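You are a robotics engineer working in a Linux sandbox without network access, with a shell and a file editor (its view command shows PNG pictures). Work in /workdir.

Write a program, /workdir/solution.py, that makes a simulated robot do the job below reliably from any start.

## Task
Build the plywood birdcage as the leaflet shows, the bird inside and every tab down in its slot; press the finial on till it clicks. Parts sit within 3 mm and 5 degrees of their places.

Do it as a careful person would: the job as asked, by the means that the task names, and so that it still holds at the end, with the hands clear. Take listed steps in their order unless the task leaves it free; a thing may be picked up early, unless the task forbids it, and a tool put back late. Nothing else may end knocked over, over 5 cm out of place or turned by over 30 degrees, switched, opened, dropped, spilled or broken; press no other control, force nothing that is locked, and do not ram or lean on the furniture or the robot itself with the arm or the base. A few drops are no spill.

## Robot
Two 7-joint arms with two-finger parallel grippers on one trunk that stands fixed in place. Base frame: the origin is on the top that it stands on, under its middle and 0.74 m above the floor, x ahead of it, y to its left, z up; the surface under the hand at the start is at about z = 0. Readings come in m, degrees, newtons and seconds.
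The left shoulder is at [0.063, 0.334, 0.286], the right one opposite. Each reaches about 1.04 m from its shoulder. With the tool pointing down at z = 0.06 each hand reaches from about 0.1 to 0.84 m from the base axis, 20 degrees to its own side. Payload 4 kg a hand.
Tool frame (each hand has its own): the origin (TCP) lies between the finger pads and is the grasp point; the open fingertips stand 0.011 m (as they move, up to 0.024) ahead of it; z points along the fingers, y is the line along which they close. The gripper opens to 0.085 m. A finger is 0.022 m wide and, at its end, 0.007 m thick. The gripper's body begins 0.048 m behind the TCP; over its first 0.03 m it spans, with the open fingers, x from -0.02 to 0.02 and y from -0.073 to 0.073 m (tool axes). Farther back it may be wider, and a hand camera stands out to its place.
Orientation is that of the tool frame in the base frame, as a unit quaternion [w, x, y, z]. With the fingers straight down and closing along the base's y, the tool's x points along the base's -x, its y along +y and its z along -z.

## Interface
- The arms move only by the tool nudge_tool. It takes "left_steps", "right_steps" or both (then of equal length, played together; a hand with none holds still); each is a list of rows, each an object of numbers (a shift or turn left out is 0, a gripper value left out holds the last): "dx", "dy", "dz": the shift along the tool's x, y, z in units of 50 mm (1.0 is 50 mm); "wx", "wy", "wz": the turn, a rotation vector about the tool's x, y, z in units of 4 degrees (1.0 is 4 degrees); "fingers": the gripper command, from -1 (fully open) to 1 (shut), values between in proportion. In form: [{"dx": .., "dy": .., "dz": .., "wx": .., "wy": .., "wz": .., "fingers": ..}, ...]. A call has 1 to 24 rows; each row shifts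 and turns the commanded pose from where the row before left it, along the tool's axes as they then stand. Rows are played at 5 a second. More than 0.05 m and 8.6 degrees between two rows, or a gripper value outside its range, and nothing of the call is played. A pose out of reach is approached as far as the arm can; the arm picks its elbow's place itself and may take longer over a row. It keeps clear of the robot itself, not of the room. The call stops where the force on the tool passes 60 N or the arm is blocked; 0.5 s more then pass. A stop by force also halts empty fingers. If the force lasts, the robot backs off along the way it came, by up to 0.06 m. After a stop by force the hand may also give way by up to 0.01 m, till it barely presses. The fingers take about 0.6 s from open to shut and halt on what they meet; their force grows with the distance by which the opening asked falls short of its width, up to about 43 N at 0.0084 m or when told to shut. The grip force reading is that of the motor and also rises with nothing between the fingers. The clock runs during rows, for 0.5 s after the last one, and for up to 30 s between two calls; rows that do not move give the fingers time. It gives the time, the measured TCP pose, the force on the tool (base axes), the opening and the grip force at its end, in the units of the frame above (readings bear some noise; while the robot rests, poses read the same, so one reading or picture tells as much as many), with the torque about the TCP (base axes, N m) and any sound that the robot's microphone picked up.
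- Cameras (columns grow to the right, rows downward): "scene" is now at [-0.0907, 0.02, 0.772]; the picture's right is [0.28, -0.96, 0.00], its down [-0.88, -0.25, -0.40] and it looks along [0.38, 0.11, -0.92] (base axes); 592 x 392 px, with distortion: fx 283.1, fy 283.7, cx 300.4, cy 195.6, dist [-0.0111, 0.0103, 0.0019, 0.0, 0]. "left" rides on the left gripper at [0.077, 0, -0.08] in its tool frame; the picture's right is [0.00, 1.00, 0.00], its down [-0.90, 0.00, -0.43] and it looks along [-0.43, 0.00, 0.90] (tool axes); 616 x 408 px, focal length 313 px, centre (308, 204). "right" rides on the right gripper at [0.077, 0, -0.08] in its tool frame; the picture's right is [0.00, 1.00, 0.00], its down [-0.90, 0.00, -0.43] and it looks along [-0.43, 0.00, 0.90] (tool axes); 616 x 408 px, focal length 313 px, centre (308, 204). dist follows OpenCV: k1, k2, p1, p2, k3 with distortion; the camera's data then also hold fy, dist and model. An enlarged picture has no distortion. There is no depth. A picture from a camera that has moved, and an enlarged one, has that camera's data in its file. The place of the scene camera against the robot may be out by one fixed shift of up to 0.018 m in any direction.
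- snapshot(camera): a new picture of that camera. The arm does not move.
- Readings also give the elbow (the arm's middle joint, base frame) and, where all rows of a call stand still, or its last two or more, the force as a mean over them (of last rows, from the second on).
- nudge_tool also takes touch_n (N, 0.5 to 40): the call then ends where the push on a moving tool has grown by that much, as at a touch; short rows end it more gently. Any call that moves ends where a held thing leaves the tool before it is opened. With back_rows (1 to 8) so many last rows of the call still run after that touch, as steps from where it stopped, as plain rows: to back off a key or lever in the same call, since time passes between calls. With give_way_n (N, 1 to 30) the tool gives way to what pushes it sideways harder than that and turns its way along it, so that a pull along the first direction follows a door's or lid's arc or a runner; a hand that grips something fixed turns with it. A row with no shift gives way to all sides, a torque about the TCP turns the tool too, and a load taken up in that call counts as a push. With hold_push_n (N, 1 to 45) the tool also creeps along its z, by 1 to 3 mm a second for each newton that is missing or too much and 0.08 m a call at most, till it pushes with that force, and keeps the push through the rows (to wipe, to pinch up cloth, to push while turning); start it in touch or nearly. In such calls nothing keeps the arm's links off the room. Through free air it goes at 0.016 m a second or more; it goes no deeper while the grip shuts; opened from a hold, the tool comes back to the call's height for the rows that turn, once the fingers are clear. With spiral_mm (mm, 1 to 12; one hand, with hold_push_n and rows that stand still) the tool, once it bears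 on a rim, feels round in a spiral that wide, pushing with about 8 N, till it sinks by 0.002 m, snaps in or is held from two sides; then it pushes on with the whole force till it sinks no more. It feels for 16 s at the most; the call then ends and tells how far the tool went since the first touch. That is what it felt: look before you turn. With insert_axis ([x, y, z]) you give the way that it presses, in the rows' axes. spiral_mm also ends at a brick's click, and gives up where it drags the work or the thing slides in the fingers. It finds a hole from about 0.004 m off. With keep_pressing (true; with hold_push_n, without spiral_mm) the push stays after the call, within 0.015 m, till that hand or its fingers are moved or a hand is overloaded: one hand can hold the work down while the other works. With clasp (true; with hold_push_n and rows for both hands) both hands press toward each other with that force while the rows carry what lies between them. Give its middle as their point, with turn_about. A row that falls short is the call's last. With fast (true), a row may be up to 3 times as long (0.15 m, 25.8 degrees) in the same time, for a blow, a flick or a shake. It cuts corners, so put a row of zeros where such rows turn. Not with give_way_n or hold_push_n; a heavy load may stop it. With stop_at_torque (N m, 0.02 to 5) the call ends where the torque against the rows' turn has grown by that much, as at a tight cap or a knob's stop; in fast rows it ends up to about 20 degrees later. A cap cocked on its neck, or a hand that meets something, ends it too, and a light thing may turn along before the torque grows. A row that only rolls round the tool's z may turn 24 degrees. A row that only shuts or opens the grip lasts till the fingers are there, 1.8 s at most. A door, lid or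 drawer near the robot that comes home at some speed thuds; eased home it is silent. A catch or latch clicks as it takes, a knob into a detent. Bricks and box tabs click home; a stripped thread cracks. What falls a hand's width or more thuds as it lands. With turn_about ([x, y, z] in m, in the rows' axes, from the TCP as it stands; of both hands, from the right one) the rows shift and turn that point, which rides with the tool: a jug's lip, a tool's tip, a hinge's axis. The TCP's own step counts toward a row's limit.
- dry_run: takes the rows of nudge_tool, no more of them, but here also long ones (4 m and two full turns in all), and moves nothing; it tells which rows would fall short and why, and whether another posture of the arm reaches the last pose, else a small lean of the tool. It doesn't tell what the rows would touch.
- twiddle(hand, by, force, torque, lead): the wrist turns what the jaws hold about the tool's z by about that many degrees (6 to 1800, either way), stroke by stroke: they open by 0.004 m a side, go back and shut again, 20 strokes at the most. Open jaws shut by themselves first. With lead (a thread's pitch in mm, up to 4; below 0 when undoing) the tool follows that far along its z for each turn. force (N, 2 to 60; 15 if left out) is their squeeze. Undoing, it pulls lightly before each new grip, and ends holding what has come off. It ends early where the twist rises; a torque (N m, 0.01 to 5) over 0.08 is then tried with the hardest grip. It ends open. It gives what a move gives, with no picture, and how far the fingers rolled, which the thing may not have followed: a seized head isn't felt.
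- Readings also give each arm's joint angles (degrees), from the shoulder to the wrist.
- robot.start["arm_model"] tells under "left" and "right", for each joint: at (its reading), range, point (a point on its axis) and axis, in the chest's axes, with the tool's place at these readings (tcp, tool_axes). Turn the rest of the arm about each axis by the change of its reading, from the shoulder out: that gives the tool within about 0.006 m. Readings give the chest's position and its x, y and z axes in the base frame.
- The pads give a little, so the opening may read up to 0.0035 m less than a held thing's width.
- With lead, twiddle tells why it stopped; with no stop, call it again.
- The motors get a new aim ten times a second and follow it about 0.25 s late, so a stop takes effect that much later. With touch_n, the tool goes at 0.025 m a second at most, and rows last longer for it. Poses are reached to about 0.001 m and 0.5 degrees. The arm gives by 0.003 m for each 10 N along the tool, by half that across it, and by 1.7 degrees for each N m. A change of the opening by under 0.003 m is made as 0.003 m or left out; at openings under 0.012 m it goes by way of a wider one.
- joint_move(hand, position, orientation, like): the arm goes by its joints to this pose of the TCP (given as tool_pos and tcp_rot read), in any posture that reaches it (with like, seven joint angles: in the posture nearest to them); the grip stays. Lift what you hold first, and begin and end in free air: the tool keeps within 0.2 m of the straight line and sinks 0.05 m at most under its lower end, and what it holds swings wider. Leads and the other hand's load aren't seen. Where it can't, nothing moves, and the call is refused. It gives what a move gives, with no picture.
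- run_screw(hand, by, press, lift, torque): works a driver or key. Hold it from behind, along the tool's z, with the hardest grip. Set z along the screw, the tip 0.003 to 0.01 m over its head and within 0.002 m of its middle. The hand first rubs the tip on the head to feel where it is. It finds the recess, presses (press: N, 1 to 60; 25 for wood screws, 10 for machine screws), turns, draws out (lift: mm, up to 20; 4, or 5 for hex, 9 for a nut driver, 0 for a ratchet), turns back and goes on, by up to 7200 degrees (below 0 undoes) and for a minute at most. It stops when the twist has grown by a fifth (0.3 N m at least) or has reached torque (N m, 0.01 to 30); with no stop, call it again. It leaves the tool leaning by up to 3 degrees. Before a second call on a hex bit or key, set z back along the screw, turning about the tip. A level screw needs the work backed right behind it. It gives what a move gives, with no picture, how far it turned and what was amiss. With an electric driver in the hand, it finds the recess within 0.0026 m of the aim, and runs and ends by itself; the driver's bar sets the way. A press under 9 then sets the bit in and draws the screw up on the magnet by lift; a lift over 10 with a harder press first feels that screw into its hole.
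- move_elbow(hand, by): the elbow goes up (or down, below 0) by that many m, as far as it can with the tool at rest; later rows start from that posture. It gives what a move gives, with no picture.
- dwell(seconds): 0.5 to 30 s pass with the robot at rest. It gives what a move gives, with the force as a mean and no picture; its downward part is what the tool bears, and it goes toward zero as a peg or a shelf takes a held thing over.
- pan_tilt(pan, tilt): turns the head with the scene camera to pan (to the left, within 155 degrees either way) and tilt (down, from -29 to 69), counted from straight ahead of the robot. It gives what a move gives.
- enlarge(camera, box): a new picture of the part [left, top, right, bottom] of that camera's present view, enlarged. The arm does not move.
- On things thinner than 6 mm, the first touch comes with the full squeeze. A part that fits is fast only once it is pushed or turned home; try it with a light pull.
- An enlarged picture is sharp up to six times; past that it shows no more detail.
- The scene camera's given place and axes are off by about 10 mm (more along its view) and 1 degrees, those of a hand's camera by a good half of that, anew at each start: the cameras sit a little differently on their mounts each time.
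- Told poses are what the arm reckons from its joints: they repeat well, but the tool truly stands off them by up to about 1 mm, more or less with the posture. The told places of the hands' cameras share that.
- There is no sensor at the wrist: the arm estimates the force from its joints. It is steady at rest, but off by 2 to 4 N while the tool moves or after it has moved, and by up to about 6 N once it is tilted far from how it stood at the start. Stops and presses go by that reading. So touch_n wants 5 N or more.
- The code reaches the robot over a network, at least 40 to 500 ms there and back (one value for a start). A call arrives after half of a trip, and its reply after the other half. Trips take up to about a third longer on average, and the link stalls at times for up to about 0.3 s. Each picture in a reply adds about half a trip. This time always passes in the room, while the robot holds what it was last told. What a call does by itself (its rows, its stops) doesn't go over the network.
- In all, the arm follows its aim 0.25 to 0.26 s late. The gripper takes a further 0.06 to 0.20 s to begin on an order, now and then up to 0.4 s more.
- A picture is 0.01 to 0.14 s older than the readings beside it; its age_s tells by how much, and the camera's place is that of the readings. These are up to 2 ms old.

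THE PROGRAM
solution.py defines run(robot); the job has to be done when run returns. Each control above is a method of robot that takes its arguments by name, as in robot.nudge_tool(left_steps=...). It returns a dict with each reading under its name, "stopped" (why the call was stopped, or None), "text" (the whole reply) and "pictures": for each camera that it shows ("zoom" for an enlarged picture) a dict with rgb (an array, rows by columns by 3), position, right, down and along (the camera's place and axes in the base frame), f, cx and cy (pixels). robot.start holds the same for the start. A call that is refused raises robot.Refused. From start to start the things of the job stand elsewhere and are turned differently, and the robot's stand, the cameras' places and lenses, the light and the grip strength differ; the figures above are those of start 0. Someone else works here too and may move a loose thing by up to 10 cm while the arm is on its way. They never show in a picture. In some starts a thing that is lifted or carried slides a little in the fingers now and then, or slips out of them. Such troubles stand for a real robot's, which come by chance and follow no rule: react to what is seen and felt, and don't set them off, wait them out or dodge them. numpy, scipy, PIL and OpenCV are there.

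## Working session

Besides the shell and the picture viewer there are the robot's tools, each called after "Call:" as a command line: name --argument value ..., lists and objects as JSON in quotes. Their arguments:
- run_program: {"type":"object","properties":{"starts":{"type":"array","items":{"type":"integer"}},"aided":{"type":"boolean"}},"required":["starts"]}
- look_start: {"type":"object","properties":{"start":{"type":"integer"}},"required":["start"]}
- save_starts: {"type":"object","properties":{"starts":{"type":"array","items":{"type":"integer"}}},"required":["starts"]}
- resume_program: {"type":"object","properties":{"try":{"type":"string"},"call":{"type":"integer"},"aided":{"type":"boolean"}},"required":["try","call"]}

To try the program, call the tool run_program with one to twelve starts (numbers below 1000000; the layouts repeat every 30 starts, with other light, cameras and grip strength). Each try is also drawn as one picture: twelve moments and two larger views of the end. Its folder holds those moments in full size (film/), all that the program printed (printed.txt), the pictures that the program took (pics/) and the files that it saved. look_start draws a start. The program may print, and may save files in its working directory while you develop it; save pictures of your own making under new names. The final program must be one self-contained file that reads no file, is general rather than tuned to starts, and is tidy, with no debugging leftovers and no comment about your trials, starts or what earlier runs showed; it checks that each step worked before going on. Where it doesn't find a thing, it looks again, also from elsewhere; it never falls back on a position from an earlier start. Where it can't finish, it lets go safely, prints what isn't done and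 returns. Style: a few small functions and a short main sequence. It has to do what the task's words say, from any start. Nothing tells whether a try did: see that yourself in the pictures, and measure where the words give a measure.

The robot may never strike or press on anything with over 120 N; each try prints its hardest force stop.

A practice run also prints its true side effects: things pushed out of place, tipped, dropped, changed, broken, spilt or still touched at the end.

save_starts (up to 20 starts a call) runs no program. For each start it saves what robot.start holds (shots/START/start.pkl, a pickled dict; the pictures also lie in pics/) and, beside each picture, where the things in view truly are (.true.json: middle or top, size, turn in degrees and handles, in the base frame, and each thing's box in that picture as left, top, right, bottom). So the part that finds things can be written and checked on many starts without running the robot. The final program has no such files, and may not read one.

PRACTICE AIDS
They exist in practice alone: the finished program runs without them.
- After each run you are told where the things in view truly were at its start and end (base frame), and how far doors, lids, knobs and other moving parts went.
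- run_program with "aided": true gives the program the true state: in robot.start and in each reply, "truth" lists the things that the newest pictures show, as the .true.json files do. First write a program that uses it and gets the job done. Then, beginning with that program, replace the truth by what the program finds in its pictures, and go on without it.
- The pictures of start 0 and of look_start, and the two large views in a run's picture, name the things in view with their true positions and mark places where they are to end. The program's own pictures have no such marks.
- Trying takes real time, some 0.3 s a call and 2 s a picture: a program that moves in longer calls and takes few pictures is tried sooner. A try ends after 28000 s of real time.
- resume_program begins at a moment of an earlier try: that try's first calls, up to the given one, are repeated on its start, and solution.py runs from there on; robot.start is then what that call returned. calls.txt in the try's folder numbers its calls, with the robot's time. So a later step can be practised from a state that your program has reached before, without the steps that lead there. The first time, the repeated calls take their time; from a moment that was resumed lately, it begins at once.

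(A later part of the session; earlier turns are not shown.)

```bash
cd /workdir/dev; cat hook.py main.py mk.sh mkx.sh lg.sh ed.py; echo ------; cat t5.py; echo ------; cat x20.py; echo -----; cat off.py fall.py
```

```text
# ================================================================ development hooks (not in the final program)
import sys as _sys, pickle as _pickle, time as _time, os as _os, copyreg as _copyreg
_LOG = open('log.txt', 'w', buffering=1) if 'OFFLINE' not in globals() else _sys.stdout
_S = dict(calls=0, pic=0, cell=None, clock=0, truth=None, depth=0, ov={})
def _log(*a): print('%3d %5.0f' % (_S['calls'], _S['clock']), '  ' * _S['depth'], *a, file=_LOG)
def _v(v): return '[' + ' '.join('%.2f' % x for x in v) + ']'
def _a(T): return _v(amount(T) / spread(1, 1, 1, 1, 1, 1))
def _p(T): return _v(np.r_[T[:3, 3] * 1000, Rotation.from_matrix(T[:3, :3]).as_euler('xyz', degrees=True)])
def _overlay(pic, things, wanted):
    im = np.clip(pic.rgb[..., ::-1], 0, 255).astype(np.uint8).copy() if pic.n not in _S['ov'] else _S['ov'][pic.n]
    pts, along, step = visible_edges(pic, things, wanted)
    if len(pts):
        at, across = edge_pixels(pic, apply(inv(pic.pose), pts), along @ pic.pose[:3, :3])
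        for u, o in zip(at, find_edges(pic.showing(wanted[0]), at, across, step, 2.5)):
            cv2.circle(im, (int(u[0]*16), int(u[1]*16)), 10, (0,255,0) if abs(o) < 1.2 else (0,0,255), -1, cv2.LINE_AA, 4)
    _S['ov'] = {pic.n: im}
    cv2.imwrite('ov%03d.jpg' % pic.n, im)
_call = Cell.call
def _call2(self, control, **kw):
    _S['calls'] += 1; _S['cell'] = self
    r = _call(self, control, **kw)
    _S['clock'] = r.get('clock', _S['clock']); _S['truth'] = r.get('truth', _S['truth'])
    extra = [l for l in r['text'].split('\n') if not l.startswith(('left', 'right', 'clock', 'chest', 'head pan'))] if control != 'enlarge' else []
    if [l for l in extra if 'changed by as much' not in l]: _log('!', control, ' | '.join(l[:130] for l in extra if 'changed by as much' not in l), [r.get(h + '_contact_force') for h in ('left', 'right') if h + '_steps' in kw], [k for k in r if k.startswith('sound')])
    return r
Cell.call = _call2
_picture = Cell.picture
def _picture2(self, *a):
    pic = _picture(self, *a); pic.n = _S['calls']; cv2.imwrite('ov%03d.jpg' % pic.n, pic.rgb[..., ::-1].astype(np.uint8)); return pic
Cell.picture = _picture2
def _dump(pic, things, thing, name):
    if getattr(pic, 'dumped', 0) < 4:
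        pic.dumped = getattr(pic, 'dumped', 0) + 1; cv2.imwrite('raw%03d.png' % pic.n, pic.rgb[..., ::-1].astype(np.uint8)) if pic.dumped == 1 else 0
        _pickle.dump(dict(pic={k: v for k, v in pic.__dict__.items() if k != 'rgb'}, thing=things.index(thing), gaps=[h.gap for h in _S['cell'].hands],
                          things=[(t.name, things.index(t.base) if t.base else None, t.local) for t in things]), open('st%03d_%d.pkl' % (pic.n, pic.dumped), 'wb'))
_scan, _fit = scan, fit
def scan(pic, things, thing, span, tolerance, frame=None, wanted=None):
    _dump(pic, things, thing, 'scan'); b = thing.pose; r = _scan(pic, things, thing, span, tolerance, frame, wanted)
    _S['last'] = pic, things, wanted or [t for t in things if t.rides_on(thing)]
    if not _S.get('quiet'): _log('scan', thing.name, '%.2f' % r, _a(inv(b) @ thing.pose))
    return r
def fit(pic, things, thing, slack, reach=2 * MM, frame=None, wanted=None):
    _dump(pic, things, thing, 'fit'); b = thing.pose; r = _fit(pic, things, thing, slack, reach, frame, wanted)
    if not _S.get('quiet'):
        _log('fit ', thing.name, '%.2f' % r, _a(inv(b) @ thing.pose), '->', _p(thing.pose)); _overlay(pic, things, wanted or [t for t in things if t.rides_on(thing)])
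    return r
_best_of = best_of
def best_of(thing, guesses, judge, least=0.0):
    q = _S.get('quiet'); _S['quiet'] = 1; L = []; b = thing.pose; _S['last'] = None
    r = _best_of(thing, guesses, lambda: (L.append(judge()), L[-1])[1], least); _S['quiet'] = q
    _log('best', thing.name, _v(sorted(L)[::-1][:4]), 'moved %.1f' % (1000 * norm((b - thing.pose)[:3, 3])), _p(thing.pose))
    if _S['last']: _overlay(*_S['last'])
    return r
_NAMES = {'door': 'cage door', 'side': 'cage side', 'bird': 'yellow bird', 'finial': 'yellow finial', 'plinth': 'cage plinth'}
def _truth(part):
    L = [t for t in _S['truth'] or [] if t['name'] == _NAMES.get(part.name, part.name)]
    if not L: return ''
    c = apply(part.pose, (part.shape.low + part.shape.high) / 2); t = min(L, key=lambda t: norm(t['centre'] - c))
    return 'TRUE %s-est %s yaw %s tilt %s' % (part.name, _v((t['centre'] - c) * 1000), t.get('yaw'), t.get('tilt'))
def _wrap(name, after=None):
    if name not in globals(): return
    f = globals()[name]
    def g(*a, **k):
        _log(name, *[x.name if isinstance(x, Thing) else x.part.name if isinstance(x, Job) else x.side if isinstance(x, Hand) else x for x in a if isinstance(x, (Thing, Job, Hand, int, float, tuple))])
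        _S['depth'] += 1; c = _S['calls']
        try: r = f(*a, **k)
        except Trouble as e: _log('TROUBLE', e); raise
        finally: _S['depth'] -= 1
        if after: _log('  =', after(r, *a), 'calls', _S['calls'] - c)
        return r
    globals()[name] = g
def _wrap1(name, after):
    f = globals()[name]
    def g(*a, **k):
        c = _S['calls']; r = f(*a, **k); _log(name, after(r, *a), k or '', 'calls', _S['calls'] - c); return r
    globals()[name] = g
_J = lambda h: np.degrees(h.angles).round().astype(int).tolist()
_wrap('calibrate', lambda r, cell, hand, pl: _a(hand.mount) + _p(pl.pose) + _truth(pl))
_wrap1('plan', lambda r, cell, job: '%s %s %s seat %s' % (job.part.name, job.hand.side, job.tried[-1][1], _p(job.seat)) if r else 'NONE')
_wrap('grasp', lambda r, job: 'gap %s inhand %s J %s %s' % (job.hand.gap, _a(job.part.local @ job.grip), _J(job.hand), _truth(job.part)))
_wrap1('settle', lambda r, job, height, off: str(off) + _a(inv(job.goal(height)) @ job.part.pose))
_wrap1('lower', lambda r, job, height, force: '%s %s %s %s' % (force, _a(inv(job.goal()) @ job.part.pose), job.hand.cell.reply[job.hand.side + '_contact_force'], _truth(job.part)))
for _n in ('measure_plate', 'measure_finial', 'see_slide'): _wrap1(_n, lambda r, cell, job: '%s inhand %s J %s %s' % (r, _a(job.part.local @ job.grip), _J(job.hand), _truth(job.part)))
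_wrap1('sits_right', lambda r, cell, job: str(r) + _truth(job.part))
for _n in ('pick', 'insert', 'spot_finial', 'regroup', 'regrip', 'set_down', 'lay_elsewhere', 'press', 'hand_over', 'find_fallen', 'withdraw'): _wrap(_n)

def _save(cell, jobs, k):
    T = cell.things; ix = lambda t: T.index(t) if t else None
    _pickle.dump(dict(calls=_S['calls'], k=k, things=[(t.name, ix(t.base), t.local) for t in T], seats=[j.seat for j in jobs],
                      start=_S['start'], corr=[h.mount for h in cell.hands], scene=cell.correction, clutter=cell.clutter,
                      working=cell.hands.index(cell.working)), open('job%d.pkl' % k, 'wb'))
    _log('SAVED job', k, 'at call', _S['calls'])
def _load(robot, path):
    d = _pickle.load(open(path, 'rb')); now = robot.start
    class R: start = d['start']
    cell = Cell(R); cell.robot = robot; _S.update(calls=d['calls'], start=d['start'], cell=cell)
    cell.reply = now if 'left_tool_pos' in now else robot.dwell(seconds=0.5)
    for h, c in zip(cell.hands, d['corr']): h.mount = c; h.update()
    jobs = unpack(cell)
    for t, (name, b, local) in list(zip(cell.things, d['things']))[2:]: t.base, t.local = None if b is None else cell.things[b], local
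    for j, s in zip(jobs, d['seats']): j.seat = s
    cell.correction, cell.clutter, cell.working = d['scene'], d['clutter'], cell.hands[d['working']]
    return cell, jobs, d['k']


def run(robot):
    if RESUME:
        cell, jobs, first = _load(robot, RESUME)
    else:
        _S['start'] = robot.start
        cell, first = Cell(robot), 0
        jobs = unpack(cell)
        survey(cell)
    try:
            if first <= k < LAST:
                _save(cell, jobs, k)
                persist(cell, put_in, job, job=job)
        print('ALL DONE', cell.clicked)
    except Trouble as e:
        print('FAILED', job.part.name, e)
    withdraw(cell, jobs)
#!/bin/bash
# usage: mk.sh [resume pickle] [last]
cd /workdir; cat dev/s1.py dev/s2.py dev/s3.py dev/hook.py dev/main.py > solution.py
if [ -n "$1" ] && [ "$1" != "-" ]; then echo "RESUME = '/workdir/$1'" >> solution.py; else echo "RESUME = None" >> solution.py; fi
echo "LAST = ${2:-9}" >> solution.py; python3 -m py_compile solution.py
#!/bin/bash
cd /workdir; cat dev/s1.py dev/s2.py dev/s3.py dev/hook.py dev/$1.py > solution.py; echo "RESUME = '/workdir/$2'" >> solution.py; python3 -m py_compile solution.py
#!/bin/bash
# lg.sh RUNDIR FROM TO [pattern to drop]
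awk -v a=$2 -v b=$3 '$1>=a && $1<=b' $1/log.txt | grep -vE "${4:-scan (plinth|stand|board)|settle (left|right)|check_grip|SAVED|changed \[}" | sed -e 's/  */ /g; s/\([[ ]\)-\?0\.00\b/\10/g' | cut -c1-210
def sub(f,a,b):
    f='/workdir/dev/'+f; s=open(f).read(); assert s.count(a)==1,(f,a,s.count(a)); open(f,'w').write(s.replace(a,b))
def between(f,a,b,new):
    f='/workdir/dev/'+f; s=open(f).read(); i=s.index(a); j=s.index(b,i) if b else len(s); open(f,'w').write(s[:i]+new+s[j:])
------
# planner on the true layouts
import sys,pickle,time,json,glob; sys.path.insert(0,'dev')
for f in('s1','s2','s3','ov'): exec(open(f'dev/{f}.py').read())
class R: pass
for s in range(int(sys.argv[1]),int(sys.argv[2])):
    r=R(); r.start=pickle.load(open(f'shots/{s}/start.pkl','rb')); cell=Cell(r)
    T={t['name'].split()[-1]:t for t in json.load(open(f'shots/{s}/pics/000_scene.true.json'))['things']}
    T['leaflet']=[t for t in json.load(open(f'shots/{s}/pics/000_scene.true.json'))['things'] if t['name']=='birdcage leaflet'][0]
    jobs=unpack(cell); o=[]; t0=time.time()
    for n in BASES: t=T[n]; y=t['yaw']; cell.named(n).pose=shift(*t['centre'][:2])@turn(z=(y+45)%90-135 if n=='plinth' else y)
    ax=np.arange(0,.75,.003),np.arange(-.5,.55,.003); x,y=np.meshgrid(*ax,indexing='ij'); L=shift(*T['leaflet']['centre'][:2])@turn(z=T['leaflet']['yaw']+90)
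    l=apply(inv(L),np.dstack([x,y,0*x])); d=np.minimum(l[...,0]+.096,.18-abs(l[...,1])); cell.clutter=RegularGridInterpolator(ax,d,bounds_error=False,fill_value=-1)
    for job in jobs[:8]:
        if plan(cell,job):
            h,g=job.hand,job.grip; cell.working=h
            o.append('%s%d(%.1f,%.1f)'%(h.side[0],job.tried[0][1],merit(cell,job,h,[job.part.pose@g])[0],merit(cell,job,h,[job.goal()@g],job.aside(g))[0]))
        else: o.append('NONE')
        job.part.put(job.base,job.goal())
    job=jobs[8]; p=np.array(T['finial']['centre']); f=''; board=cell.named('board')
    moves=[Job(job.part,board,shift(0,y,.014)@turn(z=yaw)@LYING,[],LAYING) for y,yaw in product((.09,.03),range(0,360,30))]
    moves=[m for m in moves if max([q[0] for q in options(cell,job,m.goal())],default=0)>.6]
    for yaw in range(0,360,30):
        P=shift(*p[:2],ground(cell,p))@turn(z=yaw)@LYING; op=options(cell,job,P)
        f+=max(op,key=lambda q:q[0])[1].side[0] if op else '+' if any(options(cell,m,P) for m in moves) else 'X'
    print(s,*o,f,len(moves),round(time.time()-t0,1),flush=True)
------


def run(robot):
    _S['start'] = robot.start
    cell = Cell(robot); jobs = unpack(cell); survey(cell)
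    rng = np.random.default_rng(int(abs(cell.named('plinth').pose[0, 3]) * 1e6))
    T = cell.things
    for k, job in [(k, jobs[k]) for k in (7, 6, 5, 0)]:
        try:
            before = cell.overview(REGION)
            if not plan(cell, job): continue
            pick(cell, job); hand = job.hand
            rows = []
            hand.play = lambda r, **o: rows.extend(r) or 'x'
            try: hand.travel(raised(job.over(0) @ job.aside(job.grip)))
            except Trouble: pass
            del hand.play
            i = int(rng.integers(0, len(rows))) if rng.random() < .6 else int(rng.integers(0, 4))
            rows[i]['fingers'] = 1 - 2 * (job.how.width + 11) / 85
            hand.play(rows[:i + 3]); at = hand.pose
            robot.dwell(seconds=1); _S['calls'] += 1
            job.part.put(None, shift(x=-1))
            after = cell.overview(REGION)
            name = _NAMES.get(job.part.name, job.part.name)
            L = [t for t in _S['truth'] if t['name'] == name]
            known = [apply(t.pose, (t.shape.low + t.shape.high) / 2) for t in T if t.name == job.part.name] + _S.setdefault('old', [])
            L = [t for t in L if min(norm(t['centre'] - c) for c in known) > 0.008] or L
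            print(k, name, 'row', i, 'of', len(rows), 'at', at[:3, 3].round(3), [{a: t.get(a) for a in ('centre', 'yaw', 'tilt')} for t in L])
            pics = []
            if L:
                c = np.array(L[0]['centre']); _S['old'].append(c)
                hand = cell.hands[int(c[1] < 0.03)]
                poses = [shift(*c[:2], 0.22) @ turn(z=yaw) @ DOWN @ shift(-0.015) for yaw in range(0, 360, 10)]
                angles, margin = hand.arm.solve(poses)
                for wrist in (-60, 60):
                    hand.travel(poses[(np.abs(angles[:, 6] - wrist * DEG) + 10 * (margin < 3 * DEG)).argmin()], lift=wrist < 0)
                    pics.append(hand.look(c + np.array(list(product((-.085, .085), (-.085, .085), (0,))))))
            _pickle.dump(dict(before=before.__dict__, after=after.__dict__, pics=[p.__dict__ for p in pics], truth=L, at=at, thing=T.index(job.part), gaps=[h.gap for h in cell.hands],
                              home=job.home.pose, clutter=cell.clutter, things=[(t.name, T.index(t.base) if t.base else None, t.local) for t in T]), open('fall%d.pkl' % k, 'wb'))
        except Trouble as e:
            print(k, 'trouble', e)
            job.hand.fingers(job.opening); job.hand.go(raised(job.hand.pose)); job.part.put(None, shift(x=-1))
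-----
import sys,pickle,time,json,glob
for f in('s1','s2','s3','ov'): exec(open(f'/workdir/dev/{f}.py').read())
def A(T): return (amount(T)/spread(1,1,1,1,1,1)).round(2).tolist()
sys.path.insert(0,'/workdir/dev'); from mont import mont
def load(R,n,k=1):
    R=glob.glob(f'/workdir/runs/{R:03d}_*')[0] if isinstance(R,int) else f'/workdir/runs/{R}'
    d=pickle.load(open(f'{R}/st{n:03d}_{k}.pkl','rb'))
    pic=Picture.__new__(Picture); pic.__dict__.update({k:v for k,v in d['pic'].items() if k!='yellow'}); pic.rgb=cv2.imread(f'{R}/raw{n:03d}.png')[...,::-1].astype(np.float32).copy()
    T=[Thing(nm,None,l,gripper_shape(round(d['gaps'][i],3)) if i<2 else None) for i,(nm,b,l) in enumerate(d['things'])]
    for t,(nm,b,l) in zip(T,d['things']): t.base=None if b is None else T[b]
    return pic,T,T[d['thing']]
exec(open('/workdir/dev/off.py').read())
def loadfall(f):
    d=pickle.load(open(f,'rb'))
    def P(x):
        p=Picture.__new__(Picture); p.__dict__.update({k:v for k,v in x.items() if k!='yellow'}); return p
    d['before'],d['after'],d['pics']=P(d['before']),P(d['after']),[P(x) for x in d['pics']]
    T=[Thing(nm,None,l,gripper_shape(round(d['gaps'][i],3)) if i<2 else None) for i,(nm,b,l) in enumerate(d['things'])]
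    for t,(nm,b,l) in zip(T,d['things']): t.base=None if b is None else T[b]
    d['T']=T; d['part']=T[d['thing']]; return d
def bgr(p): return p.rgb[...,::-1].clip(0,255).astype(np.uint8).copy()
def grid(ims,cols,scale,out):
    ims=[cv2.resize(i,None,fx=scale,fy=scale,interpolation=cv2.INTER_AREA) for i in ims]; h,w=max(i.shape[0] for i in ims),max(i.shape[1] for i in ims)
    M=np.zeros((h*-(-len(ims)//cols),w*cols,3),np.uint8)
    for k,i in enumerate(ims): M[k//cols*h:k//cols*h+i.shape[0],k%cols*w:k%cols*w+i.shape[1]]=i
    cv2.imwrite(out,M)
```

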